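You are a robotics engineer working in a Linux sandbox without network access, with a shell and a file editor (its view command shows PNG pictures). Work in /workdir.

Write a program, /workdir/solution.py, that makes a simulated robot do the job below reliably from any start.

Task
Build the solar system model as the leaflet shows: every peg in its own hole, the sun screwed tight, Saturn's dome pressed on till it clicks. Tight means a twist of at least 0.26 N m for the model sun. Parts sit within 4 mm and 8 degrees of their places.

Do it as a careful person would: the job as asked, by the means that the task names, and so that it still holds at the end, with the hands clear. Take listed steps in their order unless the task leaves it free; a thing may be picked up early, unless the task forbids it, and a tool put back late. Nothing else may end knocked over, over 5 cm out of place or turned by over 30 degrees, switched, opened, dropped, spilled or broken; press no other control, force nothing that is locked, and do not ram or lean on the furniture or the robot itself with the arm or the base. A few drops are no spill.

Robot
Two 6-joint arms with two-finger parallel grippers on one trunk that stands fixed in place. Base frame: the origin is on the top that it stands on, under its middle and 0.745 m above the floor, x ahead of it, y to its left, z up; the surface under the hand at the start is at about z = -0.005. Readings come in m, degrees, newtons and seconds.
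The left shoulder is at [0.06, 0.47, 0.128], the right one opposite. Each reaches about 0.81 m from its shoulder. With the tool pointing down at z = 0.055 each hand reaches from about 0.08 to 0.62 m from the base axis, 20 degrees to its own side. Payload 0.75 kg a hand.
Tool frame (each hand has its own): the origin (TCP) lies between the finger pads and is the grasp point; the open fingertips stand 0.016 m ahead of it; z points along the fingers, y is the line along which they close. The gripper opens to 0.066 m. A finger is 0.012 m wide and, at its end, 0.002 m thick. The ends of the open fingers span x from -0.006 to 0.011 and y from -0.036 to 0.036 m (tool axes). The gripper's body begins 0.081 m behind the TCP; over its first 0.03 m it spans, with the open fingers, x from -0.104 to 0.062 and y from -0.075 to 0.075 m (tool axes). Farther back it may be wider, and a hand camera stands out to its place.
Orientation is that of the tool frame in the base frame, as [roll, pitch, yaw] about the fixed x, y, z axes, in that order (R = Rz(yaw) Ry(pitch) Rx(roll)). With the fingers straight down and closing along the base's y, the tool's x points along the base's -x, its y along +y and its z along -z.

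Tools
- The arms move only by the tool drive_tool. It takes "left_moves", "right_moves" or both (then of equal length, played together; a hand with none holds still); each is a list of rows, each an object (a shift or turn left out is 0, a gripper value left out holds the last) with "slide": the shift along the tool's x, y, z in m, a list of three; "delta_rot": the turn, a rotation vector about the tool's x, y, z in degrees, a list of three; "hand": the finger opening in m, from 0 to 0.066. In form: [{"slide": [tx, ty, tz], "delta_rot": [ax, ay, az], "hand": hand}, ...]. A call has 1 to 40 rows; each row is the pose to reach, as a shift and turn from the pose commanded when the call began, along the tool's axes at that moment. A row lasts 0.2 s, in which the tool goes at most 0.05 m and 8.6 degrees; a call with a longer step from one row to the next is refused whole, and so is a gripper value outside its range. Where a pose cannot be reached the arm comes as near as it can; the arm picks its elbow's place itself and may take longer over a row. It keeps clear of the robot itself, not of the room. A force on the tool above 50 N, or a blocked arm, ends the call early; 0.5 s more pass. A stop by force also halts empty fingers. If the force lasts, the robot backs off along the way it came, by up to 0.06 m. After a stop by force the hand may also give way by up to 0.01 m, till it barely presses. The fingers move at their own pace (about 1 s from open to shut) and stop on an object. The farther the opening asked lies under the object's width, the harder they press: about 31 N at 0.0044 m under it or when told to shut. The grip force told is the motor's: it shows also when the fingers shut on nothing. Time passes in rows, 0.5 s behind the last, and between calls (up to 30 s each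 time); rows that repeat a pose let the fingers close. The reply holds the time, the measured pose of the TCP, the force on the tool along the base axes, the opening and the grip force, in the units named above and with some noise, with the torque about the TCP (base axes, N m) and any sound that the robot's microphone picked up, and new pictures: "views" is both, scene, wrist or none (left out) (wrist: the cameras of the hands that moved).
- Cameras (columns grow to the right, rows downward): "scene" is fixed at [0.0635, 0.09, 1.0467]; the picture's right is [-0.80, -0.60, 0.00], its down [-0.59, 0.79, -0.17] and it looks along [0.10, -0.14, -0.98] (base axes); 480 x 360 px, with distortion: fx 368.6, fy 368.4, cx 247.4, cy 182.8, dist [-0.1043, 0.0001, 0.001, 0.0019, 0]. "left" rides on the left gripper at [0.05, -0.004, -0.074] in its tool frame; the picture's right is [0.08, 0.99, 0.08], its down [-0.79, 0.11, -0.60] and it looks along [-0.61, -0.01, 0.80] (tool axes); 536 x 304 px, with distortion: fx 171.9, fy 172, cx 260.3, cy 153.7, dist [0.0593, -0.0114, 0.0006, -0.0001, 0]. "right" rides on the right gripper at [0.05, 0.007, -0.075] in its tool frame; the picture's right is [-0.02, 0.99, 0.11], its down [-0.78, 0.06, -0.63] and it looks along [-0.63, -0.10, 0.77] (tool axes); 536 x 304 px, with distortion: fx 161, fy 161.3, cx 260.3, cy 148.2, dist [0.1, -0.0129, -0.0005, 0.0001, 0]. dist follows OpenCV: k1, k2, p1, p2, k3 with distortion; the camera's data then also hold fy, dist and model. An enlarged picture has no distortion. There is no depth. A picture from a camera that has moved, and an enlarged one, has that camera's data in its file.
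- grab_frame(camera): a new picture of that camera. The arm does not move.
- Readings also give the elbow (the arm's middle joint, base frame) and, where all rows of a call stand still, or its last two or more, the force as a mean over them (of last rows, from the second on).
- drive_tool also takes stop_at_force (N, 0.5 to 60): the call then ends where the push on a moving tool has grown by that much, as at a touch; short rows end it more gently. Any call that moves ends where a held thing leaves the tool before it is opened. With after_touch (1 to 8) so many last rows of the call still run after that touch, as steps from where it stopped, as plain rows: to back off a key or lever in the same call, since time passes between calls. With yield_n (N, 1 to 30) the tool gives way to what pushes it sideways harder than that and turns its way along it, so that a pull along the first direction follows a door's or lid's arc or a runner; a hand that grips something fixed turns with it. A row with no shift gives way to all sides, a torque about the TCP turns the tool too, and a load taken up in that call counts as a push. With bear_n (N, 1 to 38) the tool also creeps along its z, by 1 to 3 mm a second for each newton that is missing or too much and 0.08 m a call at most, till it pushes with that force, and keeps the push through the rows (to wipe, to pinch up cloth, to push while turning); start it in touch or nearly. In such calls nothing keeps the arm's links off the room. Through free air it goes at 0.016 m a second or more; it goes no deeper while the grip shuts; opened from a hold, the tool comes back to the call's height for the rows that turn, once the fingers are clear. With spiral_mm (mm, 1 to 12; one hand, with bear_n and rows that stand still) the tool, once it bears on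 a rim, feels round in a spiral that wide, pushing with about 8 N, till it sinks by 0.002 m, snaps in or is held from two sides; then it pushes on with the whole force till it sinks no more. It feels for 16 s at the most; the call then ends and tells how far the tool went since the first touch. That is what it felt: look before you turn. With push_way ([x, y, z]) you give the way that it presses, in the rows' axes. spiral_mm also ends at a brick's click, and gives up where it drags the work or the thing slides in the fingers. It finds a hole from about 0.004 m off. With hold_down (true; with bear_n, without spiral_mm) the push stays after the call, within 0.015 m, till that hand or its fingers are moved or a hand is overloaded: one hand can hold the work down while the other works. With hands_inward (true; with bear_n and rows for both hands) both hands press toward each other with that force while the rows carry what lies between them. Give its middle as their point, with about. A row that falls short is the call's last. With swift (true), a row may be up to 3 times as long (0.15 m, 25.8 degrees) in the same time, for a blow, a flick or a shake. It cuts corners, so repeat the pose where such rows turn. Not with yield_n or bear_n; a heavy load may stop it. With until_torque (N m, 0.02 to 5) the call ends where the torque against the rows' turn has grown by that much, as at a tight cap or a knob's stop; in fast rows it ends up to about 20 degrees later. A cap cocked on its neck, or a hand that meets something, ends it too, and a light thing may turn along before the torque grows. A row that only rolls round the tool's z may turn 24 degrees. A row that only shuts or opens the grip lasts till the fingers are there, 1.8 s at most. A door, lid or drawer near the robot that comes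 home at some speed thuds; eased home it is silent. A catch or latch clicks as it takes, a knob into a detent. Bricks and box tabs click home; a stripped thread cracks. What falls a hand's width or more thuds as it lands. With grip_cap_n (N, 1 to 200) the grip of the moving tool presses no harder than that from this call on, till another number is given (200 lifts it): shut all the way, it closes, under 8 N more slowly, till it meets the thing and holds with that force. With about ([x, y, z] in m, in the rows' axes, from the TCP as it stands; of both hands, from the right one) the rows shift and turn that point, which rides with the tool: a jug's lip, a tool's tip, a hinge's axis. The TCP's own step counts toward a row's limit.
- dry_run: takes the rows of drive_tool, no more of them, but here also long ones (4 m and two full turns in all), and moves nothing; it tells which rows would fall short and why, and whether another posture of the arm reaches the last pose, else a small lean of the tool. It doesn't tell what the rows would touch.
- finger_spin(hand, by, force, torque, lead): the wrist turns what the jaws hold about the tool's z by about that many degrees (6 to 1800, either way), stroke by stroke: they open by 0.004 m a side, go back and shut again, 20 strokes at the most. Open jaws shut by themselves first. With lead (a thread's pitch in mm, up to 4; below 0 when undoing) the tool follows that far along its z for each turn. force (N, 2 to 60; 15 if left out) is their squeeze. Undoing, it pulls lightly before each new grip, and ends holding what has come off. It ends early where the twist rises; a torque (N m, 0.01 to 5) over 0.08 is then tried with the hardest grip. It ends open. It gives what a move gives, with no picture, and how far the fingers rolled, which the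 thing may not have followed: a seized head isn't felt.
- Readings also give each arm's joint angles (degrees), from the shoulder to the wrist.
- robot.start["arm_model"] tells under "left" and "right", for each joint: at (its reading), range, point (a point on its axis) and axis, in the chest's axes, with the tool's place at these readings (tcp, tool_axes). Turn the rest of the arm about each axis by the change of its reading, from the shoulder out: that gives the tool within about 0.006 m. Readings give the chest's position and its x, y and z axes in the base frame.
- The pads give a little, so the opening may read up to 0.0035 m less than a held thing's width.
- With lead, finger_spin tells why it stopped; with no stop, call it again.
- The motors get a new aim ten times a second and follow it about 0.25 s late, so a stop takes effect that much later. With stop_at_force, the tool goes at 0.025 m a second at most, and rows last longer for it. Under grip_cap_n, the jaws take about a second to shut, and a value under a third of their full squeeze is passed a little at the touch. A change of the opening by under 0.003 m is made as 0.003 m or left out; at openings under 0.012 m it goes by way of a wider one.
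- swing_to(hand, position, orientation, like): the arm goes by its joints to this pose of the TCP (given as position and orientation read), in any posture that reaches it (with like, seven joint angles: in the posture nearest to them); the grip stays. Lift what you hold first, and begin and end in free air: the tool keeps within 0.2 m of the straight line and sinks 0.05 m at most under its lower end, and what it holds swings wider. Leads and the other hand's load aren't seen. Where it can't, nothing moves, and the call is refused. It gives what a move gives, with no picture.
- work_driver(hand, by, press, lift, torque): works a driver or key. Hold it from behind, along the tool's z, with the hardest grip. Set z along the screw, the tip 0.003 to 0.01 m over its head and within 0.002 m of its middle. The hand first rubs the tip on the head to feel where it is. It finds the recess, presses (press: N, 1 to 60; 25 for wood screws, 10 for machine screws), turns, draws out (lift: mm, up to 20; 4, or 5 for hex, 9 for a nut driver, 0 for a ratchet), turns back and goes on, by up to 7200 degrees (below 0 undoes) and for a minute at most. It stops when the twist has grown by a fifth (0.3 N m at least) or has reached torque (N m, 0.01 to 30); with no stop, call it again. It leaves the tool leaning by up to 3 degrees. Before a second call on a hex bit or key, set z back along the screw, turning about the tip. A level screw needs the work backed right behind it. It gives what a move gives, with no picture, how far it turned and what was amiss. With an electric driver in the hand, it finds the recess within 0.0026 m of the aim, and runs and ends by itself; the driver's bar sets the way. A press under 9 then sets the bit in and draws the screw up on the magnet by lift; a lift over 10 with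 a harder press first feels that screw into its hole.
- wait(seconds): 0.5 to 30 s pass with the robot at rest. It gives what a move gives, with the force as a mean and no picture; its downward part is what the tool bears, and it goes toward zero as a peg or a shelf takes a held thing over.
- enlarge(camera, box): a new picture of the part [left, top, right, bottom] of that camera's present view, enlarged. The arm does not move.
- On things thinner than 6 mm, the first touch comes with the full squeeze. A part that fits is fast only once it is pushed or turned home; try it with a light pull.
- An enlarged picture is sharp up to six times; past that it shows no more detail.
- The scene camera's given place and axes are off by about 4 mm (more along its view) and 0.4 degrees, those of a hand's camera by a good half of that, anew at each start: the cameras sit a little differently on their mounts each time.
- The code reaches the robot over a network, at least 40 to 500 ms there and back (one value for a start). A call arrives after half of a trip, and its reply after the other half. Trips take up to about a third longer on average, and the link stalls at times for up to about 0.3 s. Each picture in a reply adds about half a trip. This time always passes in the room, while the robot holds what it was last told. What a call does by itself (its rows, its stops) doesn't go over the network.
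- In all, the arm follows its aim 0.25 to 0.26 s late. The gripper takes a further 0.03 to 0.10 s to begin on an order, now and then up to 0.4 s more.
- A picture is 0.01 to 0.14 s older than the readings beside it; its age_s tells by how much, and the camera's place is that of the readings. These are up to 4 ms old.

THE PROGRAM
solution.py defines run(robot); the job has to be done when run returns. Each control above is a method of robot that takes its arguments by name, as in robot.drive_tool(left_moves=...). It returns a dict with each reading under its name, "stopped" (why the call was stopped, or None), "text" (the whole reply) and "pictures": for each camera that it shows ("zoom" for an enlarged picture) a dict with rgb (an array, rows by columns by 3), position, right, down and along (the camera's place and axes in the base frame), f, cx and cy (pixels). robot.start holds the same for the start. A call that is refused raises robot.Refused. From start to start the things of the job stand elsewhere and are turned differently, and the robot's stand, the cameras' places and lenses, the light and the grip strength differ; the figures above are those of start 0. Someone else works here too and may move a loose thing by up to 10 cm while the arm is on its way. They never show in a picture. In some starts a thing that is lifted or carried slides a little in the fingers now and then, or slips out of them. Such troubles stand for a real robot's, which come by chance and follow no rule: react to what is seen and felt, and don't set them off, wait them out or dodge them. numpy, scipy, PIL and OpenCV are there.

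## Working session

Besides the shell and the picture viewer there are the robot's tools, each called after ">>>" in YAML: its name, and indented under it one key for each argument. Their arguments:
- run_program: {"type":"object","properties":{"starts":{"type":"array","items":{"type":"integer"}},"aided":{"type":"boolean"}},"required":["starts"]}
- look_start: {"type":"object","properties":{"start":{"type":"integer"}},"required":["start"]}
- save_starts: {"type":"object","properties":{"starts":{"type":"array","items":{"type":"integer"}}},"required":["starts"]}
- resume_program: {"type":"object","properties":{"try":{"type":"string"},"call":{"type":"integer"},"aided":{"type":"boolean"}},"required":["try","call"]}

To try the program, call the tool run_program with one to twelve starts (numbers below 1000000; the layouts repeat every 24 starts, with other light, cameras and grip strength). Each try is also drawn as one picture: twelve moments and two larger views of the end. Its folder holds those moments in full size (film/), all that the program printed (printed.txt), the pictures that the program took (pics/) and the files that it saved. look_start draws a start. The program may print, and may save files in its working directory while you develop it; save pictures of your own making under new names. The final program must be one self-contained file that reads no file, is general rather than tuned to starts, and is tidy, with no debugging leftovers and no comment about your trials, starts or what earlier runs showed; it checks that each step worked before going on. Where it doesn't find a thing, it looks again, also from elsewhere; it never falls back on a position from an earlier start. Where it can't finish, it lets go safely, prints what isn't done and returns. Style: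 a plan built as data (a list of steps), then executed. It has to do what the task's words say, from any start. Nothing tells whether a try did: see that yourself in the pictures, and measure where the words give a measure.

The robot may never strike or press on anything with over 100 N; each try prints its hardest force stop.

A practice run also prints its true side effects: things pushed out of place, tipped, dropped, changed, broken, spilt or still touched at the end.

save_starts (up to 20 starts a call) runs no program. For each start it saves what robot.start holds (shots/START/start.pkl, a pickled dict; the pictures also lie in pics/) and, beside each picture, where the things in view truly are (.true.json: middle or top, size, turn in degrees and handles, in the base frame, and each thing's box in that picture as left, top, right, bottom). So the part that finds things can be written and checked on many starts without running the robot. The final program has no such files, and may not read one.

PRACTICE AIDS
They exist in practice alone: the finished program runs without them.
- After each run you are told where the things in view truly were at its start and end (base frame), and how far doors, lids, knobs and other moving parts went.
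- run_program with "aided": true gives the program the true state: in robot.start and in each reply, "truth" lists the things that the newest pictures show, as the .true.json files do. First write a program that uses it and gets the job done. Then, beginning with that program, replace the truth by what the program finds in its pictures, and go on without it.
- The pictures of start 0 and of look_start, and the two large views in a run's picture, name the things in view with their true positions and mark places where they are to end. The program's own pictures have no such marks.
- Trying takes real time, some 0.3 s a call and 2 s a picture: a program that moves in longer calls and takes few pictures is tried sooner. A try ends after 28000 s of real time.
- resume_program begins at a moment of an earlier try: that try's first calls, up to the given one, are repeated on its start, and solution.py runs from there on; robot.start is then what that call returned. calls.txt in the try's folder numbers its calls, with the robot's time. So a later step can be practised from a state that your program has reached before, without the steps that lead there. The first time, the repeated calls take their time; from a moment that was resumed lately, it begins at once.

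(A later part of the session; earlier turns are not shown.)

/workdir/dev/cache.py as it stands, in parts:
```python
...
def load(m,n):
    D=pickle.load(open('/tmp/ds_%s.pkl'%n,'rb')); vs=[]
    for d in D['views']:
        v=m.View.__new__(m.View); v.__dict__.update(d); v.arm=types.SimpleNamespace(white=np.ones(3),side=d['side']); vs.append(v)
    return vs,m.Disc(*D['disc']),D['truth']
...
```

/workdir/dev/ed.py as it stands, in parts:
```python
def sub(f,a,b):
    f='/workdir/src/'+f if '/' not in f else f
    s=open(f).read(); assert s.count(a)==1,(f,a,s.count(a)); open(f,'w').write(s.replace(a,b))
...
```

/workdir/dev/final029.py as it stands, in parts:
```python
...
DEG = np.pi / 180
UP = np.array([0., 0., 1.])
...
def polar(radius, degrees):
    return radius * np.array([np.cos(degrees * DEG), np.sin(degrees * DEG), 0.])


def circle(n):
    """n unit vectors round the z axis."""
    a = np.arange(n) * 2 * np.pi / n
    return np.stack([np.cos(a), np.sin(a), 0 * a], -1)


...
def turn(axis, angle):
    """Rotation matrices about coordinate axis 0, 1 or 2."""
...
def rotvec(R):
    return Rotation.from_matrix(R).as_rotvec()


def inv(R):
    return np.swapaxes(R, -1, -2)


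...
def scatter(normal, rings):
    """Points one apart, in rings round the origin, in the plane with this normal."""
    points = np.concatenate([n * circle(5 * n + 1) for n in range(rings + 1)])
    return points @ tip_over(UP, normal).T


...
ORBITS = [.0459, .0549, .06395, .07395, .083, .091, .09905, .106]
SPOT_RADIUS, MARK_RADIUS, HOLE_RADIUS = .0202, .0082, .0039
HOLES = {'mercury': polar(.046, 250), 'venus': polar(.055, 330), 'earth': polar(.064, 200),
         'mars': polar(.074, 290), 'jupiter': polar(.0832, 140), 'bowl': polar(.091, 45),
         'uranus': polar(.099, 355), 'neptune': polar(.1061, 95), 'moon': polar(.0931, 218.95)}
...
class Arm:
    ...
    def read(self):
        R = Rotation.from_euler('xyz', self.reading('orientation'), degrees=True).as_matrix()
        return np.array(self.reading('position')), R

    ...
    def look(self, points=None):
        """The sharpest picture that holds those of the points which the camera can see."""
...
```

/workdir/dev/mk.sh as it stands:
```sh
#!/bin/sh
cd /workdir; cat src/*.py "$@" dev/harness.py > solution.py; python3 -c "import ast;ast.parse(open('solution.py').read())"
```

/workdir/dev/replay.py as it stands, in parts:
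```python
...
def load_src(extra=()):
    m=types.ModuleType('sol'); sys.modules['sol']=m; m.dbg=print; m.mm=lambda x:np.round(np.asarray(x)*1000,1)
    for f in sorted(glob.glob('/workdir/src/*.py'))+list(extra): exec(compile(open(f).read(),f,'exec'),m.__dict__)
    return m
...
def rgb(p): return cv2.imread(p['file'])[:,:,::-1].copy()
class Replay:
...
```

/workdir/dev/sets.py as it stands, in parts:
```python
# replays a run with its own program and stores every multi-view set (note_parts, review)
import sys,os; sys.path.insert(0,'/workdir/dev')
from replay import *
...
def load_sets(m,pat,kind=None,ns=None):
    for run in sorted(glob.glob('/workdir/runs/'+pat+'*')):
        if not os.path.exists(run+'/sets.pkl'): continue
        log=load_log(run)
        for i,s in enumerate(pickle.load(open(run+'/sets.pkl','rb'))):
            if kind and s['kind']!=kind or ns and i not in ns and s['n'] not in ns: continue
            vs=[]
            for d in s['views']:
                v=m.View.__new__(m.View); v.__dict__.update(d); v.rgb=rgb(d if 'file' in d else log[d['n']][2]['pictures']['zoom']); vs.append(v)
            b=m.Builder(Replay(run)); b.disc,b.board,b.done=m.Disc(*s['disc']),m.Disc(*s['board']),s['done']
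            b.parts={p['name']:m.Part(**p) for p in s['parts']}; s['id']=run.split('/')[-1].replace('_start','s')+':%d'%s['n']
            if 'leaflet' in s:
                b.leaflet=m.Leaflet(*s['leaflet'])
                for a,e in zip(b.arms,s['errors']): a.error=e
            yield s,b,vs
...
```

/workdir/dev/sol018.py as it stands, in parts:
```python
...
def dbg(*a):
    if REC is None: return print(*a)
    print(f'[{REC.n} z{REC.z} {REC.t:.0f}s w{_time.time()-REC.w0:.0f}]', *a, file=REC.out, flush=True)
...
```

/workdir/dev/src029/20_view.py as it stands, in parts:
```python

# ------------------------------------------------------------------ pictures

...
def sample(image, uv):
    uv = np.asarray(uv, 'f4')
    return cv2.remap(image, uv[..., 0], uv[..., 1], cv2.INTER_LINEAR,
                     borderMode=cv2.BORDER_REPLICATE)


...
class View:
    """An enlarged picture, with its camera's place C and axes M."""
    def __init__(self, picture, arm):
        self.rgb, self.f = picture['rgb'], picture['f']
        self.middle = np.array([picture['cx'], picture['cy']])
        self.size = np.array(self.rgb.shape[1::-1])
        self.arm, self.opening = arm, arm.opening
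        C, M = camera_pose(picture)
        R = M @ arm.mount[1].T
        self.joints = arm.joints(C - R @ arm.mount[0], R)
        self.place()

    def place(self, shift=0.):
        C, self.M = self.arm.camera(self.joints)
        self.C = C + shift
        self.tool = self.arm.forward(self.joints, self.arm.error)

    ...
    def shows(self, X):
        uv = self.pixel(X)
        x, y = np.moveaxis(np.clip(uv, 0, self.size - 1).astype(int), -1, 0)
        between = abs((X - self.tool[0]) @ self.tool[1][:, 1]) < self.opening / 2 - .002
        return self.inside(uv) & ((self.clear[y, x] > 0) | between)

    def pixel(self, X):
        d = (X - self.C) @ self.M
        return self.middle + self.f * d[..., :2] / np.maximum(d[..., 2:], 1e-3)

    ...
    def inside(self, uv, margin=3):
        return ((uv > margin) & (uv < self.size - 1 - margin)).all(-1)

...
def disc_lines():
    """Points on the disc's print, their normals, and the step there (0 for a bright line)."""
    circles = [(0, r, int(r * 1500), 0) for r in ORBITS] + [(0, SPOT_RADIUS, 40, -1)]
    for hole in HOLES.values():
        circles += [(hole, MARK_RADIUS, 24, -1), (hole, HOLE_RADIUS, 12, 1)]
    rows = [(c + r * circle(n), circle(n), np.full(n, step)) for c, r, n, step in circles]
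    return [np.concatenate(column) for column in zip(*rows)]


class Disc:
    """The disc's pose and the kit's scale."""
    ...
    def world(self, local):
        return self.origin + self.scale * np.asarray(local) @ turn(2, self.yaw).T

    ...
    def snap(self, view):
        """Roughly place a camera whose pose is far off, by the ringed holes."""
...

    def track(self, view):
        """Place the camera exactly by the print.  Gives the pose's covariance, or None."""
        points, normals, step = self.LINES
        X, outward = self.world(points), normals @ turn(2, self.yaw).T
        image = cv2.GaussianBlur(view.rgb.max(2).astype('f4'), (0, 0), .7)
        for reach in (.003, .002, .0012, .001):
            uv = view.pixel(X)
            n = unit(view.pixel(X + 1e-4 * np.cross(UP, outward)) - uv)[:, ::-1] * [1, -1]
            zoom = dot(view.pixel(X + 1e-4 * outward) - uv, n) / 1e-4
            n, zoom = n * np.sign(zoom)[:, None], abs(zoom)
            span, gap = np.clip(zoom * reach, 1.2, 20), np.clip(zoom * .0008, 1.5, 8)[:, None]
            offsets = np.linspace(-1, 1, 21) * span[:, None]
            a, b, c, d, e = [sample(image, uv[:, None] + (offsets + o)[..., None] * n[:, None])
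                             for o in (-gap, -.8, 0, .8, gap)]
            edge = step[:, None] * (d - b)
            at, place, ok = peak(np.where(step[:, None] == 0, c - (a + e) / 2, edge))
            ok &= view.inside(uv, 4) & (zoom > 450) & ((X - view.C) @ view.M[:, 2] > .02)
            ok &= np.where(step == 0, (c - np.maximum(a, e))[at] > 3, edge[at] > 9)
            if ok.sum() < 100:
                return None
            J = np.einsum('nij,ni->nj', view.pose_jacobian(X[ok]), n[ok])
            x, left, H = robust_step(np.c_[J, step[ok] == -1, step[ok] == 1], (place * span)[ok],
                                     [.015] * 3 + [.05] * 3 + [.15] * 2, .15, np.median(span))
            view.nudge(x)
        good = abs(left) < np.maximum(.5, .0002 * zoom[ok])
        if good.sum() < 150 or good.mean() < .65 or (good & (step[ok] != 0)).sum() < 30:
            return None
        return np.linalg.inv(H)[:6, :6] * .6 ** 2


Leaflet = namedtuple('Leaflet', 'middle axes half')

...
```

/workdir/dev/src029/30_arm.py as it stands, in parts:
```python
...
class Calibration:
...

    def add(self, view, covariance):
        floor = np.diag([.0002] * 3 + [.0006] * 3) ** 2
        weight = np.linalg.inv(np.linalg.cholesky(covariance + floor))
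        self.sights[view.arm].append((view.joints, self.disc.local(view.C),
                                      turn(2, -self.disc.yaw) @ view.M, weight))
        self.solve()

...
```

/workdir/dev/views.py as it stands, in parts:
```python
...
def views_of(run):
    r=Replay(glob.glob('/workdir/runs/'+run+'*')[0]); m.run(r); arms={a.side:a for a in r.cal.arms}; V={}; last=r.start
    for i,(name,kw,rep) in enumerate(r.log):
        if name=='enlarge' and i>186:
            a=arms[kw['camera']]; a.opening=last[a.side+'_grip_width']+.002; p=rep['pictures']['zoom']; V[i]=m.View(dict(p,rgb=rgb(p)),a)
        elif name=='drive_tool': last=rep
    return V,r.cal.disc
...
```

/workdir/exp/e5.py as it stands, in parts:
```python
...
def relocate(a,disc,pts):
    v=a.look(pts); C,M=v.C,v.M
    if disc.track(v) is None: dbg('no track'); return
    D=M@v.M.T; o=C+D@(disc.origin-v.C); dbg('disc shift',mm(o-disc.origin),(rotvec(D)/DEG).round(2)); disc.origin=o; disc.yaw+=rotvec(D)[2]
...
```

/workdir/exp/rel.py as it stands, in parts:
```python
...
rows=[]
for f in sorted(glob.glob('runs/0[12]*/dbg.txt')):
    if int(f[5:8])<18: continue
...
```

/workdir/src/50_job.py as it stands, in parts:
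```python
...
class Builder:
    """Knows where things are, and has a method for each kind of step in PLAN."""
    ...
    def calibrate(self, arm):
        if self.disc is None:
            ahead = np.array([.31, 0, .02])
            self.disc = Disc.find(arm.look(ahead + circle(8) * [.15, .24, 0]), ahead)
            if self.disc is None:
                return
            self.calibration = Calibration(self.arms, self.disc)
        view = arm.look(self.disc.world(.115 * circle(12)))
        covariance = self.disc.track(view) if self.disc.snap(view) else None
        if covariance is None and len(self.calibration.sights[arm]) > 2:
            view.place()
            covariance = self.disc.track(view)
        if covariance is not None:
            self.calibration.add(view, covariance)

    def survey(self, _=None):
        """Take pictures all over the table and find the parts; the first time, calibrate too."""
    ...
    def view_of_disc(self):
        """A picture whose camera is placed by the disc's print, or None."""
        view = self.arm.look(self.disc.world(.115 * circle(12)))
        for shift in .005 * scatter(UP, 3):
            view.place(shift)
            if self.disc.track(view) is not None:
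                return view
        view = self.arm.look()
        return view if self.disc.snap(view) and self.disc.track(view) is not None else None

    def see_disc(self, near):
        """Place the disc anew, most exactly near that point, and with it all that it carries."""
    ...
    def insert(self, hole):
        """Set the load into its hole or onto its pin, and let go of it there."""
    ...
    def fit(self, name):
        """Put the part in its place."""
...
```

```bash
cd /workdir && export OMP_NUM_THREADS=1 && cat dev/sets.py | head -60; cat > exp/yaw1.py <<'E'
import sys,re,inspect,textwrap; sys.path.insert(0,'/workdir/dev')
from replay import *
m=load_src(); m.dbg=lambda *a:None
src=open('/workdir/src/20_view.py').read()
a=src.index('    def track'); b=src.index('Leaflet = ')
code=textwrap.dedent(src[a:b]).replace("    if good.sum() < 150","    G=np.zeros(len(X),bool); G[np.nonzero(ok)[0][good]]=True; LAST[:]=[G, view.inside(uv, 4) & (zoom > 450)& ((X - view.C) @ view.M[:, 2] > .02), view.shows(X)]\n    if good.sum() < 150")
m.LAST=[]; exec(code,m.__dict__); m.Disc.track=m.track
def stats():
    G,V,S=m.LAST; h=slice(-9*36,None)
    g=G[h].reshape(9,36).sum(1); v=(V&S)[h].reshape(9,36).sum(1)
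    return [g.sum(),v.sum(),*np.sort(g)[::-1][:2]]
out=[]
for run in sys.argv[1:]:
    run='/workdir/runs/'+run
    r=Replay(run); b=m.Builder(r)
    m.find_leaflet=lambda *a:None; b.note_parts=lambda *a,**k:None
    b.survey()
    calls=[int(x) for x in re.findall(r'^\[(\d+) .*?\]   disc \[',open(run+'/dbg.txt').read(),re.M)]
    for c in calls:
        if r.log[c][0]!='enlarge': print('skip',c); continue
        p=r.log[c][2]['pictures']['zoom']; arm=b.arms[r.log[c][1]['camera']=='right']
        rep=[l[2] for l in r.log[:c] if arm.side+'_grip_width' in l[2]][-1]; arm.opening=rep[arm.side+'_grip_width']
        v=m.View(dict(p,rgb=rgb(p)),arm)
        ok=False
        for shift in .005*m.scatter(m.UP,3):
            v.place(shift)
            if b.disc.track(v) is not None: ok=True;break
        if not ok: print(run[-8:],c,'no track'); continue
        s=stats(); C,M=v.C,v.M; wrong=[]
        for d in (-30,-15,-10,-8,-6,-4,-3,3,4,6,8,10,15,30):
            R=m.turn(2,d*m.DEG); v.C=b.disc.origin+R@(C-b.disc.origin); v.M=R@M
            if b.disc.track(v) is not None:
                e=m.rotvec(v.M@M.T)[2]/m.DEG
                wrong.append((d,round(e,1),*stats()))
        out.append((run,c,s,wrong))
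        w=[x for x in wrong if abs(x[1])>.5]
        print(run[-8:],c,*s,'| accepted wrong',len(w),'right',len(wrong)-len(w),max(w,key=lambda x:x[2]) if w else '',flush=True)
pickle.dump(out,open('/tmp/yaw_%s.pkl'%sys.argv[1],'wb'))
E
(python3 exp/yaw1.py 028_start110 028_start113 028_start122 028_start137 > /tmp/y1.txt 2>&1 &) ; timeout 560 python3 exp/yaw1.py 028_start14 028_start20 028_start5 028_start7 > /tmp/y2.txt 2>&1; sed 's/np.int64//g; s/np.float64//g' /tmp/y2.txt | head -40
```

```text
# replays a run with its own program and stores every multi-view set (note_parts, review)
import sys,os; sys.path.insert(0,'/workdir/dev')
from replay import *
def pv(v): return dict(file=v.file,f=v.f,middle=v.middle,size=v.size,C=v.C,M=v.M,opening=v.opening,tool=v.tool)
def pp(p): return dict(name=p.name,scale=p.scale,centre=p.centre,axis=p.axis,floor=p.floor)
def build(run):
    m=types.ModuleType('old'); exec(open(run+'/solution.py').read(),m.__dict__); m.dbg=lambda *a:None; r=Replay(run); out=[]; m.Part.refit=m._refit
    vi=m.View.__init__
    def init(s,pic,arm): vi(s,pic,arm); s.file=pic['file']
    m.View.__init__=init
    def state(b,kind,views,**k):
        d=lambda x:(x.origin,x.yaw,x.scale)
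        out.append(dict(kind=kind,n=r.i,views=[pv(v) for v in views],disc=d(b.disc),board=d(b.board),parts=[pp(p) for p in b.parts.values()],done=list(b.done),**k))
    no=m.Builder.note_parts
    def note(b,names,views,*a,**k): state(b,'note',views,names=names); return no(b,names,views,*a,**k)
    m.Builder.note_parts=note
    sd=m.Builder.see_disc
    def see_disc(b,near):
        x=sd(b,near); f=sys._getframe(1)
        if f.f_code.co_name=='review': state(b,'review',f.f_locals['views'])
        return x
    m.Builder.see_disc=see_disc
    try: m._main(r)
    except BaseException as e: print(repr(e)[:80])
    pickle.dump(out,open(run+'/sets.pkl','wb')); print(run,[(o['kind'],o['n']) for o in out],r.i,len(r.log))
def load_sets(m,pat,kind=None,ns=None):
    for run in sorted(glob.glob('/workdir/runs/'+pat+'*')):
        if not os.path.exists(run+'/sets.pkl'): continue
        log=load_log(run)
        for i,s in enumerate(pickle.load(open(run+'/sets.pkl','rb'))):
            if kind and s['kind']!=kind or ns and i not in ns and s['n'] not in ns: continue
            vs=[]
            for d in s['views']:
                v=m.View.__new__(m.View); v.__dict__.update(d); v.rgb=rgb(d if 'file' in d else log[d['n']][2]['pictures']['zoom']); vs.append(v)
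            b=m.Builder(Replay(run)); b.disc,b.board,b.done=m.Disc(*s['disc']),m.Disc(*s['board']),s['done']
            b.parts={p['name']:m.Part(**p) for p in s['parts']}; s['id']=run.split('/')[-1].replace('_start','s')+':%d'%s['n']
            if 'leaflet' in s:
                b.leaflet=m.Leaflet(*s['leaflet'])
                for a,e in zip(b.arms,s['errors']): a.error=e
            yield s,b,vs
if __name__=='__main__':
    for a in sys.argv[1:]: build('/workdir/runs/'+a)
_start14 208 88 144 35 27 | accepted wrong 10 right 0 (3, (1.0), (25), (144), (13), (7))
_start14 220 145 195 35 34 | accepted wrong 13 right 1 (-8, (-7.5), (14), (193), (5), (4))
_start14 226 181 216 36 35 | accepted wrong 2 right 0 (-8, (-7.1), (18), (224), (7), (5))
_start14 240 171 216 36 35 | accepted wrong 2 right 0 (10, (10.3), (20), (239), (5), (5))
_start14 246 183 216 35 34 | accepted wrong 0 right 1 
_start14 260 167 219 35 33 | accepted wrong 2 right 0 (3, (1.6), (21), (221), (6), (4))
_start14 266 185 216 36 35 | accepted wrong 1 right 0 (3, (1.8), (17), (216), (6), (3))
_start14 280 179 216 36 36 | accepted wrong 3 right 0 (3, (2.5), (21), (221), (5), (4))
_start14 286 191 216 35 35 | accepted wrong 0 right 0 
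_start14 361 199 212 36 33 | accepted wrong 2 right 0 (10, (10.3), (22), (232), (7), (6))
_start14 379 133 110 36 34 | accepted wrong 0 right 0 
_start14 394 143 130 34 34 | accepted wrong 3 right 1 (30, (30.5), (19), (172), (9), (3))
_start14 412 202 231 35 33 | accepted wrong 13 right 0 (3, (1.5), (25), (234), (6), (4))
_start14 427 217 213 36 35 | accepted wrong 10 right 1 (3, (1.3), (34), (220), (6), (6))
_start14 444 190 203 36 34 | accepted wrong 0 right 1 
_start14 459 95 138 36 19 | accepted wrong 11 right 0 (10, (9.6), (16), (180), (6), (4))
_start14 475 52 40 36 13 | accepted wrong 0 right 0 
_start14 490 9 113 4 2 | accepted wrong 11 right 0 (3, (1.8), (57), (112), (30), (15))
_start14 507 151 212 31 30 | accepted wrong 0 right 0 
_start14 522 98 162 25 23 | accepted wrong 3 right 0 (-8, (-8.1), (15), (157), (7), (4))
_start14 539 103 165 34 33 | accepted wrong 10 right 0 (10, (10.7), (13), (152), (6), (3))
_start14 554 53 131 24 14 | accepted wrong 9 right 0 (6, (6.5), (9), (116), (3), (3))
_start14 571 144 245 29 25 | accepted wrong 10 right 0 (10, (9.5), (19), (249), (5), (4))
_start14 586 163 255 25 24 | accepted wrong 4 right 0 (8, (7.3), (26), (262), (8), (6))
_start14 602 145 244 33 27 | accepted wrong 0 right 1 
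_start14 617 112 220 29 28 | accepted wrong 0 right 0 
_start14 634 122 108 35 29 | accepted wrong 9 right 0 (-30, (-29.2), (13), (166), (4), (3))
_start14 649 128 94 28 28 | accepted wrong 3 right 0 (10, (10.5), (16), (108), (6), (5))
_start14 666 15 212 5 4 | accepted wrong 9 right 0 (4, (2.0), (53), (209), (24), (18))
_start14 681 35 165 24 11 | accepted wrong 14 right 0 (-30, (-30.0), (14), (193), (5), (3))
_start14 699 46 243 28 10 | accepted wrong 0 right 0 
_start14 712 104 173 26 23 | accepted wrong 2 right 0 (-10, (-10.8), (26), (164), (10), (5))
_start14 731 98 183 28 25 | accepted wrong 10 right 0 (-15, (-15.1), (19), (180), (6), (5))
_start14 742 85 72 28 25 | accepted wrong 14 right 0 (-15, (-15.2), (12), (72), (3), (3))
_start14 745 138 235 28 28 | accepted wrong 14 right 0 (-15, (-15.0), (21), (263), (5), (5))
_start14 773 145 256 28 23 | accepted wrong 10 right 0 (-15, (-15.0), (18), (268), (5), (4))
_start20 208 160 204 35 35 | accepted wrong 14 right 0 (-3, (-1.9), (23), (198), (6), (6))
_start20 220 183 232 35 33 | accepted wrong 14 right 0 (-15, (-14.7), (18), (288), (4), (4))
_start20 226 175 221 36 36 | accepted wrong 3 right 1 (-15, (-14.9), (19), (286), (7), (3))
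_start20 240 183 235 36 34 | accepted wrong 8 right 0 (-3, (-1.2), (27), (234), (5), (5))
```

```bash
cd /workdir && sleep 5; python3 - <<'E'
import pickle,numpy as np
o=pickle.load(open('/tmp/yaw_028_start110.pkl','rb'))+pickle.load(open('/tmp/yaw_028_start14.pkl','rb'))
print(len(o))
best=np.array([x[2][2] for x in o]); print('base best-hole hist',np.bincount(best))
for x in o:
    if x[2][2]<23: print(x[0],x[1],[int(a) for a in x[2]],[tuple(float(a) for a in w) for w in x[3] if w[4]>14])
w=np.array([w[4] for x in o if x[2][2]>=20 for w in x[3] if abs(w[1])>1.0]); print('wrong',np.bincount(w))
for x in o:
    if x[2][2]>=20:
        for w in x[3]:
            if abs(w[1])>.5 and w[4]>=15: print('W',x[0],x[1],[float(a) for a in w])
E
grep -c "no track" /tmp/y1.txt /tmp/y2.txt; grep -h "  disc \[" runs/028*/dbg.txt | awk '{gsub(/\]/," ");print $NF}' | sort -g | (head -5; echo; tail -5)
```

```text
290
base best-hole hist [  0   0   0   1   1   2   0   0   0   0   0   0   0   0   0   1   0   0
   0   0   1   1   1   2   3   6   5  12  22  32  16   7   5  11  14  26
 121]
/workdir/runs/028_start110 542 [7, 149, 3, 2] [(-6.0, -5.2, 45.0, 144.0, 23.0, 22.0), (-4.0, -5.2, 45.0, 144.0, 23.0, 22.0)]
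/workdir/runs/028_start110 670 [47, 199, 20, 13] []
/workdir/runs/028_start110 702 [7, 183, 5, 2] [(3.0, 3.8, 53.0, 189.0, 29.0, 12.0), (4.0, 3.8, 53.0, 189.0, 28.0, 12.0)]
/workdir/runs/028_start113 687 [89, 249, 22, 21] []
/workdir/runs/028_start122 501 [73, 118, 21, 20] []
/workdir/runs/028_start137 701 [33, 187, 15, 13] []
/workdir/runs/028_start14 490 [9, 113, 4, 2] [(3.0, 1.8, 57.0, 112.0, 30.0, 15.0)]
/workdir/runs/028_start14 666 [15, 212, 5, 4] [(3.0, 2.0, 51.0, 209.0, 24.0, 16.0), (4.0, 2.0, 53.0, 209.0, 24.0, 18.0)]
wrong [  0  12 136 289 406 349 239 152  70  44  23   6   4]
/tmp/y1.txt:0
/tmp/y2.txt:0
-1.6
-0.71
-0.55
-0.45
-0.43
```

```bash
cd /workdir && for a in 110:542 110:702 14:490 14:666 137:701; do grep -E "^\[${a#*:} .*disc" runs/028_start${a%:*}/dbg.txt; done; grep -h "  disc \[" runs/02[2-8]*/dbg.txt runs/03*/dbg.txt | awk '{s=$0; gsub(/\]/," "); if ($NF>1||$NF<-1) print s}' | head -40; grep -c "NO TRACK" runs/02[2-8]*/dbg.txt runs/03*/dbg.txt | grep -v ":0"
```

```text
[542 z218 639s w847]   disc [ 0.2 -0.3  0.4] [ 0.03  0.03 -0.01]
[702 z249 855s w1161]   disc [ 0.5  0.1 -0. ] [-0.09  0.05  0.13]
[490 z208 704s w973]   disc [ 0.3 -0.  -0.1] [-0.01  0.07  0.02]
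[666 z242 992s w1356]   disc [-0.1 -0.   0.2] [-0.09 -0.01 -0.09]
[701 z246 1042s w1368]   disc [0.  0.1 0. ] [-0.08  0.    0.04]
[377 z186 564s w931]   disc [-1.1 -1.9  0. ] [-0.   -0.03 -1.47]
[822 z342 1057s w1324]   disc [ 1.2 -4.5 -0.1] [-0.01  0.08 -1.19]
[391 z186 502s w803]   disc [-3.5 -4.5  0. ] [ 0.02 -0.11 -1.66]
[361 z184 493s w713]   disc [-1.8  2.8 -0.2] [ 0.01  0.06 -1.6 ]
[434 z208 654s w869]   disc [-0.7  8.5 -0.3] [-0.04 -0.1  -2.33]
[374 z195 392s w590]   disc [ 7.3 10.1  0.1] [-0.02  0.08 -1.4 ]
[518 z220 565s w843]   disc [-7.1 11.1  0.4] [-0.08  0.03  1.74]
[837 z324 1140s w1792]   disc [-0.8 -0.8  1.1] [0.49 0.29 1.12]
[848 z327 1151s w1810]   disc [-4.1  4.5 -0.8] [-0.    0.17 -7.84]
[344 z187 504s w649]   disc [-2.2  5.6  0.1] [0.03 0.11 2.33]
[355 z190 519s w672]   disc [ 8.2  8.2 -0.2] [ 0.02  0.14 -7.5 ]
runs/022_start100/dbg.txt:2
runs/023_start114/dbg.txt:1
runs/024_start1/dbg.txt:2
runs/028_start113/dbg.txt:2
runs/028_start137/dbg.txt:1
```

```bash
cd /workdir && export OMP_NUM_THREADS=1 && cp -r src dev/src032 && PYTHONPATH=dev python3 - <<'E'
from ed import sub
sub('src/20_view.py','''        if good.sum() < 150 or good.mean() < .65 or (good & (step[ok] != 0)).sum() < 30:
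            return None
''','''        on_marks = np.bincount(mark[ok][good], minlength=2)[1:]    # only they tell the disc's turn
        if good.sum() < 150 or good.mean() < .65 or on_marks.max() < 16:
            return None
''')
sub('src/20_view.py','''        points, normals, step = self.LINES
''','''        points, normals, step, mark = self.LINES
''')
sub('src/20_view.py','''    """Points on the disc's print, their normals, and the step there (0 for a bright line)."""
    circles = [(0, r, int(r * 1500), 0) for r in ORBITS] + [(0, SPOT_RADIUS, 40, -1)]
    for hole in HOLES.values():
        circles += [(hole, MARK_RADIUS, 24, -1), (hole, HOLE_RADIUS, 12, 1)]
    rows = [(c + r * circle(n), circle(n), np.full(n, step)) for c, r, n, step in circles]
''','''    """Points on the disc's print, with normal, step (0 for a bright line) and hole number."""
    circles = [(0, r, int(r * 1500), 0, 0) for r in ORBITS] + [(0, SPOT_RADIUS, 40, -1, 0)]
    for mark, hole in enumerate(HOLES.values(), 1):
        circles += [(hole, MARK_RADIUS, 24, -1, mark), (hole, HOLE_RADIUS, 12, 1, mark)]
    rows = [(c + r * circle(n), circle(n), [step] * n, [mark] * n)
            for c, r, n, step, mark in circles]
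''')
sub('src/20_view.py','''    def track(self, view):
''','''    def find_turn(self, view):
        """Take the camera round the disc's middle to where the holes' bright rings fit best."""
        turns, holes = turn(2, np.arange(-60, 60, .7) * DEG), np.array(list(HOLES.values()))
        inner, outer = (self.world((holes[:, None] + radius * circle(12)).reshape(-1, 3) @ turns)
                        for radius in (MARK_RADIUS - .002, MARK_RADIUS + .002))
        light = [np.log(sample(view.rgb, view.pixel(X)).max(-1) + 12.) for X in (inner, outer)]
        R = turns[(view.shows(outer) * np.tanh((light[0] - light[1]) / .4)).sum(1).argmax()]
        view.C, view.M = self.origin + R @ (view.C - self.origin), R @ view.M
        return view

    def track(self, view):
''')
sub('src/50_job.py','''        view = self.arm.look(self.disc.world(.115 * circle(12)))
        for shift in .005 * scatter(UP, 3):
            view.place(shift)
            if self.disc.track(view) is not None:
                return view
        view = self.arm.look()
        return view if self.disc.snap(view) and self.disc.track(view) is not None else None
''','''        disc, view = self.disc, self.arm.look(self.disc.world(.115 * circle(12)))
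        for shift in .005 * scatter(UP, 3):
            view.place(shift)
            if disc.track(view) is not None or disc.track(disc.find_turn(view)) is not None:
                return view
        view = self.arm.look()
        return view if disc.snap(view) and disc.track(view) is not None else None
''')
E
cat > exp/yaw2.py <<'E'
import sys,re,time; sys.path.insert(0,'/workdir/dev')
from replay import *
m=load_src(); m.dbg=lambda *a:None
rng=np.random.default_rng(0)
for run in sys.argv[1:]:
    name=run; run='/workdir/runs/'+run
    r=Replay(run); b=m.Builder(r)
    m.find_leaflet=lambda *a:None; b.note_parts=lambda *a,**k:None
    b.survey(); d0=b.disc
    calls=[int(x) for x in re.findall(r'^\[(\d+) .*?\]   disc \[',open(run+'/dbg.txt').read(),re.M)]
    res=[];none=0;t0=time.time();yaws=[]
    for c in calls:
        p=r.log[c][2]['pictures']['zoom']; arm=b.arm=b.arms[r.log[c][1]['camera']=='right']
        rep=[l[2] for l in r.log[:c] if arm.side+'_grip_width' in l[2]][-1]; arm.opening=rep[arm.side+'_grip_width']
        p=dict(p,rgb=rgb(p)); arm.look=lambda *a:m.View(p,arm)
        b.disc=d0; v=b.view_of_disc()
        if v is None: print(name,c,'no track'); continue
        b.see_disc(d0.origin); d0=b.disc; yaws.append(round(d0.yaw/m.DEG,1))
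        for k in range(3):
            b.disc=m.Disc(d0.origin+m.polar(rng.uniform(0,.014),rng.uniform(0,360)),d0.yaw+rng.uniform(-1,1)*[5,15,40][k]*m.DEG,d0.scale)
            old=b.disc; b.see_disc(b.disc.origin)
            if b.disc is old: none+=1; continue
            e=(np.linalg.norm(b.disc.origin-d0.origin)*1000,abs(b.disc.yaw-d0.yaw)/m.DEG); res.append(e)
            if e[0]>1 or e[1]>.7: print('  off',name,c,np.round(e,1))
    print(name,[len(s) for s in b.calibration.sights.values()],'n',len(res),'none',none,'median',np.median(res,0),'max',np.max(res,0),'t %.2f'%((time.time()-t0)/len(calls)/5),'yaws',min(yaws),max(yaws),flush=True)
E
(python3 exp/yaw2.py 028_start110 028_start113 028_start122 028_start137 > /tmp/y1.txt 2>&1 &) ; timeout 560 python3 exp/yaw2.py 032_start147 028_start14 028_start20 028_start5 028_start7 2>&1; cat /tmp/y1.txt; grep -h "\] disc" runs/028*/dbg.txt runs/032_start147/dbg.txt
```

```text
  off 032_start147 202 [9.6 1.1]
  off 032_start147 238 [3.5 0.3]
  off 032_start147 827 [11.6  8.8]
  off 032_start147 837 [4.  0.3]
  off 032_start147 837 [ 8.2 43.6]
032_start147 [8, 9] n 111 none 0 median [0.0035 0.0029] max [11.5728 43.5758] t 0.17 yaws -101.3 -94.7
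  off 028_start14 571 [1.5 0.9]
028_start14 [9, 9] n 108 none 0 median [0.0051 0.0041] max [1.4551 0.9455] t 0.14 yaws -95.9 -93.9
028_start20 [8, 8] n 108 none 0 median [0.0041 0.0042] max [0.032  0.0174] t 0.15 yaws -93.3 -92.4
  off 028_start5 223 [1.5 0.8]
028_start5 [8, 10] n 114 none 0 median [0.0056 0.0047] max [1.4925 0.8034] t 0.18 yaws -89.3 -88.4
  off 028_start7 212 [ 8.3 11.3]
  off 028_start7 403 [4.  0.2]
  off 028_start7 403 [4.7 1.1]
  off 028_start7 665 [1.6 1.2]
028_start7 [9, 9] n 108 none 0 median [0.0049 0.004 ] max [ 8.3187 11.3057] t 0.13 yaws -92.3 -91.8
  off 028_start110 208 [13.9  8.2]
  off 028_start110 208 [3.9 1.9]
  off 028_start110 220 [2.8 0.4]
  off 028_start110 746 [6.1 1.8]
028_start110 [10, 8] n 108 none 0 median [0.0047 0.0033] max [13.8879  8.219 ] t 0.16 yaws -94.0 -92.8
028_start113 [8, 9] n 105 none 0 median [0.0035 0.0035] max [0.2176 0.0176] t 0.15 yaws -85.2 -84.2
028_start122 [8, 10] n 108 none 0 median [0.0026 0.0024] max [0.2477 0.0174] t 0.16 yaws -97.2 -96.4
  off 028_start137 208 [9.8 6.2]
028_start137 [9, 7] n 108 none 3 median [0.003  0.0027] max [9.8028 6.1766] t 0.19 yaws -85.0 -84.2
[189 z161 122s w125] disc [0.3425 0.0425 0.0245] -93.86350928473257 0.973321631765421 [10, 7]
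[189 z161 230s w191] disc [0.3274 0.0743 0.02  ] -84.19288192142234 0.9605886130007927 [8, 9]
[189 z161 129s w130] disc [0.3507 0.0344 0.0241] -96.71099850395652 0.9942314770675904 [8, 10]
[189 z161 189s w168] disc [0.3275 0.0743 0.0194] -84.19292697737082 0.960381879802677 [9, 7]
[189 z161 188s w166] disc [0.3422 0.0426 0.0239] -93.84594089547117 0.9723983276729228 [9, 9]
[189 z161 228s w194] disc [0.357  0.0605 0.0216] -92.50263117749014 0.9266162199210864 [8, 8]
[189 z161 162s w149] disc [ 0.2649 -0.0678  0.0192] -88.42880305558374 0.9373770958777304 [8, 10]
[189 z161 144s w138] disc [ 0.3166 -0.0698  0.0186] -91.75920385334055 0.9898146820680079 [9, 9]
[189 z161 131s w159] disc [ 0.3187 -0.0948  0.0232] -94.81106855806162 0.9820890001534778 [8, 9]
```

```bash
cd /workdir && export OMP_NUM_THREADS=1 && grep -n "track\b\|\.track(" src/*.py dev/*.py | grep -v "^dev/final0" | head -20; PYTHONPATH=dev python3 - <<'E'
from ed import sub
sub('src/20_view.py','''        """Place the camera exactly by the print.  Gives the pose's covariance, or None."""
''','''        """Place the camera exactly by the print.  Gives how many points agree, or 0 if too few."""
''')
sub('src/20_view.py','''            if ok.sum() < 100:
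                return None
''','''            if ok.sum() < 100:
                return 0
''')
sub('src/20_view.py','''        if good.sum() < 150 or good.mean() < .65 or on_marks.max() < 16:
            return None
        return np.linalg.inv(H)[:6, :6] * .6 ** 2
''','''        view.covariance = np.linalg.inv(H)[:6, :6] * .6 ** 2
        return good.sum() * (good.sum() >= 150 and good.mean() >= .65 and on_marks.max() >= 15)
''')
sub('src/20_view.py','''        self.arm, self.opening = arm, arm.opening
''','''        self.arm, self.opening, self.covariance = arm, arm.opening, None
''')
sub('src/30_arm.py','''    def add(self, view, covariance):
        floor = np.diag([.0002] * 3 + [.0006] * 3) ** 2
        weight = np.linalg.inv(np.linalg.cholesky(covariance + floor))
''','''    def add(self, view):
        floor = np.diag([.0002] * 3 + [.0006] * 3) ** 2
        weight = np.linalg.inv(np.linalg.cholesky(view.covariance + floor))
''')
sub('src/50_job.py','''        covariance = self.disc.track(view) if self.disc.snap(view) else None
        if covariance is None and len(self.calibration.sights[arm]) > 2:
            view.place()
            covariance = self.disc.track(view)
        if covariance is not None:
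            self.calibration.add(view, covariance)
''','''        placed = self.disc.snap(view) and self.disc.track(view)
        if not placed and len(self.calibration.sights[arm]) > 2:
            view.place()
            placed = self.disc.track(view)
        if placed:
            self.calibration.add(view)
''')
sub('src/50_job.py','''        disc, view = self.disc, self.arm.look(self.disc.world(.115 * circle(12)))
        for shift in .005 * scatter(UP, 3):
            view.place(shift)
            if disc.track(view) is not None or disc.track(disc.find_turn(view)) is not None:
                return view
        view = self.arm.look()
        return view if disc.snap(view) and disc.track(view) is not None else None
''','''        disc, view, fits = self.disc, self.arm.look(self.disc.world(.115 * circle(12))), []
        for shift in .005 * scatter(UP, 3):
            view.place(shift)
            fits.append((disc.track(view) or disc.track(disc.find_turn(view)), view.C, view.M))
        placed, view.C, view.M = max(fits, key=lambda fit: fit[0])
        if not placed:
            view = self.arm.look()
            placed = disc.snap(view) and disc.track(view)
        return view if placed else None
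''')
E
sed -i 's/for k in range(3):/for k in (0,2):/' exp/yaw2.py
(python3 exp/yaw2.py 028_start110 028_start137 028_start113 > /tmp/y1.txt 2>&1 &) ; timeout 570 python3 exp/yaw2.py 032_start147 028_start7 2>&1; cat /tmp/y1.txt
```

```text
src/20_view.py:196:    def track(self, view):
src/50_job.py:107:        covariance = self.disc.track(view) if self.disc.snap(view) else None
src/50_job.py:110:            covariance = self.disc.track(view)
src/50_job.py:215:            if disc.track(view) is not None or disc.track(disc.find_turn(view)) is not None:
src/50_job.py:218:        return view if disc.snap(view) and disc.track(view) is not None else None
dev/sol018.py:328:    def track(self, view):
dev/sol018.py:1115:        covariance = self.disc.track(view) if self.disc.snap(view) else None
dev/sol018.py:1118:            covariance = self.disc.track(view)
dev/sol018.py:1212:        if self.disc.track(view) is None:
dev/sol018.py:1214:            if not self.disc.snap(view) or self.disc.track(view) is None:
032_start147 [8, 9] n 74 none 0 median [0.004  0.0037] max [0.0308 0.0249] t 1.17 yaws -101.2 -94.7
028_start7 [9, 9] n 72 none 0 median [0.0056 0.0047] max [0.0746 0.0229] t 1.13 yaws -92.3 -91.8
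028_start110 [10, 8] n 72 none 0 median [0.0045 0.0059] max [0.0461 0.0311] t 1.16 yaws -94.0 -92.8
028_start137 [9, 7] n 74 none 0 median [0.0043 0.004 ] max [0.0445 0.0433] t 1.11 yaws -85.0 -84.2
```

```bash
cd /workdir && sleep 20; cat /tmp/y1.txt; sh dev/mk.sh exp/draw2.py; wc -l solution.py
```

```text
028_start110 [10, 8] n 72 none 0 median [0.0045 0.0059] max [0.0461 0.0311] t 1.16 yaws -94.0 -92.8
028_start137 [9, 7] n 74 none 0 median [0.0043 0.004 ] max [0.0445 0.0433] t 1.11 yaws -85.0 -84.2
1904 solution.py
```

>>> run_program:
  starts: [147,101]
  aided: true

```text
start 147: the program ran to its end; ended at 585 s after 484 calls; force stops 0; side effects: planets venus is still touched; picture: runs/033_start147/film.png
truly, at the start (base frame, m): model mercury middle [0.132, -0.216, 0.024], turned 24.0 degrees; model venus middle [0.335, 0.247, 0.026], turned 163.0 degrees; model earth middle [0.207, -0.244, 0.033], turned -151.0 degrees; model mars middle [0.435, 0.049, 0.031], turned 152.0 degrees; model jupiter middle [0.322, 0.067, 0.04], turned 2.0 degrees; saturn bowl middle [0.298, -0.28, 0.034], turned -57.0 degrees; model uranus middle [0.165, 0.129, 0.029], turned -46.0 degrees; model neptune middle [0.44, 0.132, 0.035], turned -73.0 degrees; model moon middle [0.221, 0.184, 0.029], turned -62.0 degrees; saturn ring middle [0.291, -0.358, 0.018], turned -106.0 degrees; model sun middle [0.37, -0.298, 0.034], turned -138.0 degrees; saturn dome middle [0.375, -0.365, 0.028], turned -11.0 degrees; orbit disc middle [0.317, -0.094, 0.02], turned -95.0 degrees; cream work board middle [0.317, -0.094, 0.011], turned -95.0 degrees; solar system leaflet middle [0.572, -0.126, 0.131], turned -94.0 degrees; pink t-shirt middle [0.31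, -0.57, 0.03], its own corners (two of the hem, then the upper outer ends) [[0.308, -0.649, -0.001], [0.305, -0.577, -0.001], [0.412, -0.529, -0.001], [0.229, -0.619, -0.001]], the middle of its top edge [0.339, -0.488, 0.003], 20% lying open
truly, at the end (base frame, m): model mercury middle [0.132, -0.216, 0.024], turned 24.0 degrees; model venus middle [0.361, -0.048, 0.093], turned -100.0 degrees; model earth middle [0.207, -0.244, 0.033], turned -151.0 degrees; model mars middle [0.435, 0.049, 0.031], turned 152.0 degrees; model jupiter middle [0.323, 0.067, 0.04], turned 2.0 degrees; saturn bowl middle [0.298, -0.28, 0.034], turned -57.0 degrees; model uranus middle [0.165, 0.129, 0.029], turned -46.0 degrees; model neptune middle [0.44, 0.132, 0.035], turned -73.0 degrees; model moon middle [0.221, 0.185, 0.029], turned -62.0 degrees; saturn ring middle [0.291, -0.358, 0.018], turned -106.0 degrees; model sun middle [0.37, -0.298, 0.034], turned -138.0 degrees; saturn dome middle [0.375, -0.365, 0.028], turned -11.0 degrees; orbit disc middle [0.416, -0.108, 0.049], turned -83.0 degrees; cream work board middle [0.317, -0.094, 0.011], turned -95.0 degrees; solar system leaflet middle [0.62, -0.135, 0.131], turned -95.0 degrees; jacket middle [-0.062, 0.721, 0.32], turned 0.0 degrees
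Trouble: row 1 steps farther than a row can; nothing moved
Trouble: row 1 steps farther than a row can; nothing moved
Trouble: row 1 steps farther than a row can; nothing moved
Trouble: row 1 steps farther than a row can; nothing moved
Trouble: row 1 steps farther than a row can; nothing moved
Trouble: row 1 steps farther than a row can; nothing moved
Trouble: row 1 steps farther than a row can; nothing moved
Trouble: row 1 steps farther than a row can; nothing moved
Not done: fit venus, shuffle venus

start 101: the program ran to its end; ended at 732 s after 585 calls; force stops 0; side effects: none; picture: runs/033_start101/film.png
truly, at the start (base frame, m): model mercury middle [0.157, 0.224, 0.025], turned 104.0 degrees; model venus middle [0.364, 0.097, 0.028], turned -59.0 degrees; model earth middle [0.112, -0.091, 0.023], turned -23.0 degrees; model mars middle [0.42, 0.269, 0.021], turned 179.0 degrees; model jupiter middle [0.266, -0.245, 0.035], turned -36.0 degrees; saturn bowl middle [0.241, 0.225, 0.029], turned 50.0 degrees; model uranus middle [0.375, 0.238, 0.031], turned -172.0 degrees; model neptune middle [0.14, 0.153, 0.03], turned 124.0 degrees; model moon middle [0.221, -0.278, 0.025], turned -168.0 degrees; saturn ring middle [0.269, -0.321, 0.014], turned -85.0 degrees; model sun middle [0.376, -0.244, 0.022], turned -74.0 degrees; saturn dome middle [0.348, -0.318, 0.024], turned -88.0 degrees; orbit disc middle [0.266, -0.067, 0.016], turned -88.0 degrees; solar system leaflet middle [0.528, -0.101, 0.128], turned -88.0 degrees; cream work board middle [0.266, -0.067, 0.007], turned -88.0 degrees
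truly, at the end (base frame, m): model mercury middle [0.158, 0.224, 0.025], turned 104.0 degrees; model venus middle [0.237, -0.105, 0.032], turned -146.0 degrees; model earth middle [0.112, -0.091, 0.023], turned -23.0 degrees; model mars middle [0.42, 0.269, 0.021], turned 179.0 degrees; model jupiter middle [0.266, -0.245, 0.035], turned -36.0 degrees; saturn bowl middle [0.241, 0.226, 0.029], turned 50.0 degrees; model uranus middle [0.375, 0.238, 0.031], turned -172.0 degrees; model neptune middle [0.14, 0.153, 0.03], turned 124.0 degrees; model moon middle [0.221, -0.278, 0.025], turned -168.0 degrees; saturn ring middle [0.269, -0.32, 0.014], turned -85.0 degrees; model sun middle [0.376, -0.243, 0.022], turned -75.0 degrees; saturn dome middle [0.348, -0.318, 0.024], turned -88.0 degrees; pink t-shirt middle [0.31, -0.541, 0.027], its own corners (two of the hem, then the upper outer ends) [[0.317, -0.62, -0.004], [0.306, -0.548, -0.004], [0.407, -0.489, -0.004], [0.235, -0.598, -0.004]], the middle of its top edge [0.33, -0.456, 0.0], 20% lying open; solar system leaflet middle [0.528, -0.101, 0.128], turned -88.0 degrees; orbit disc middle [0.262, -0.06, 0.016], turned -89.0 degrees
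The model is built.
```

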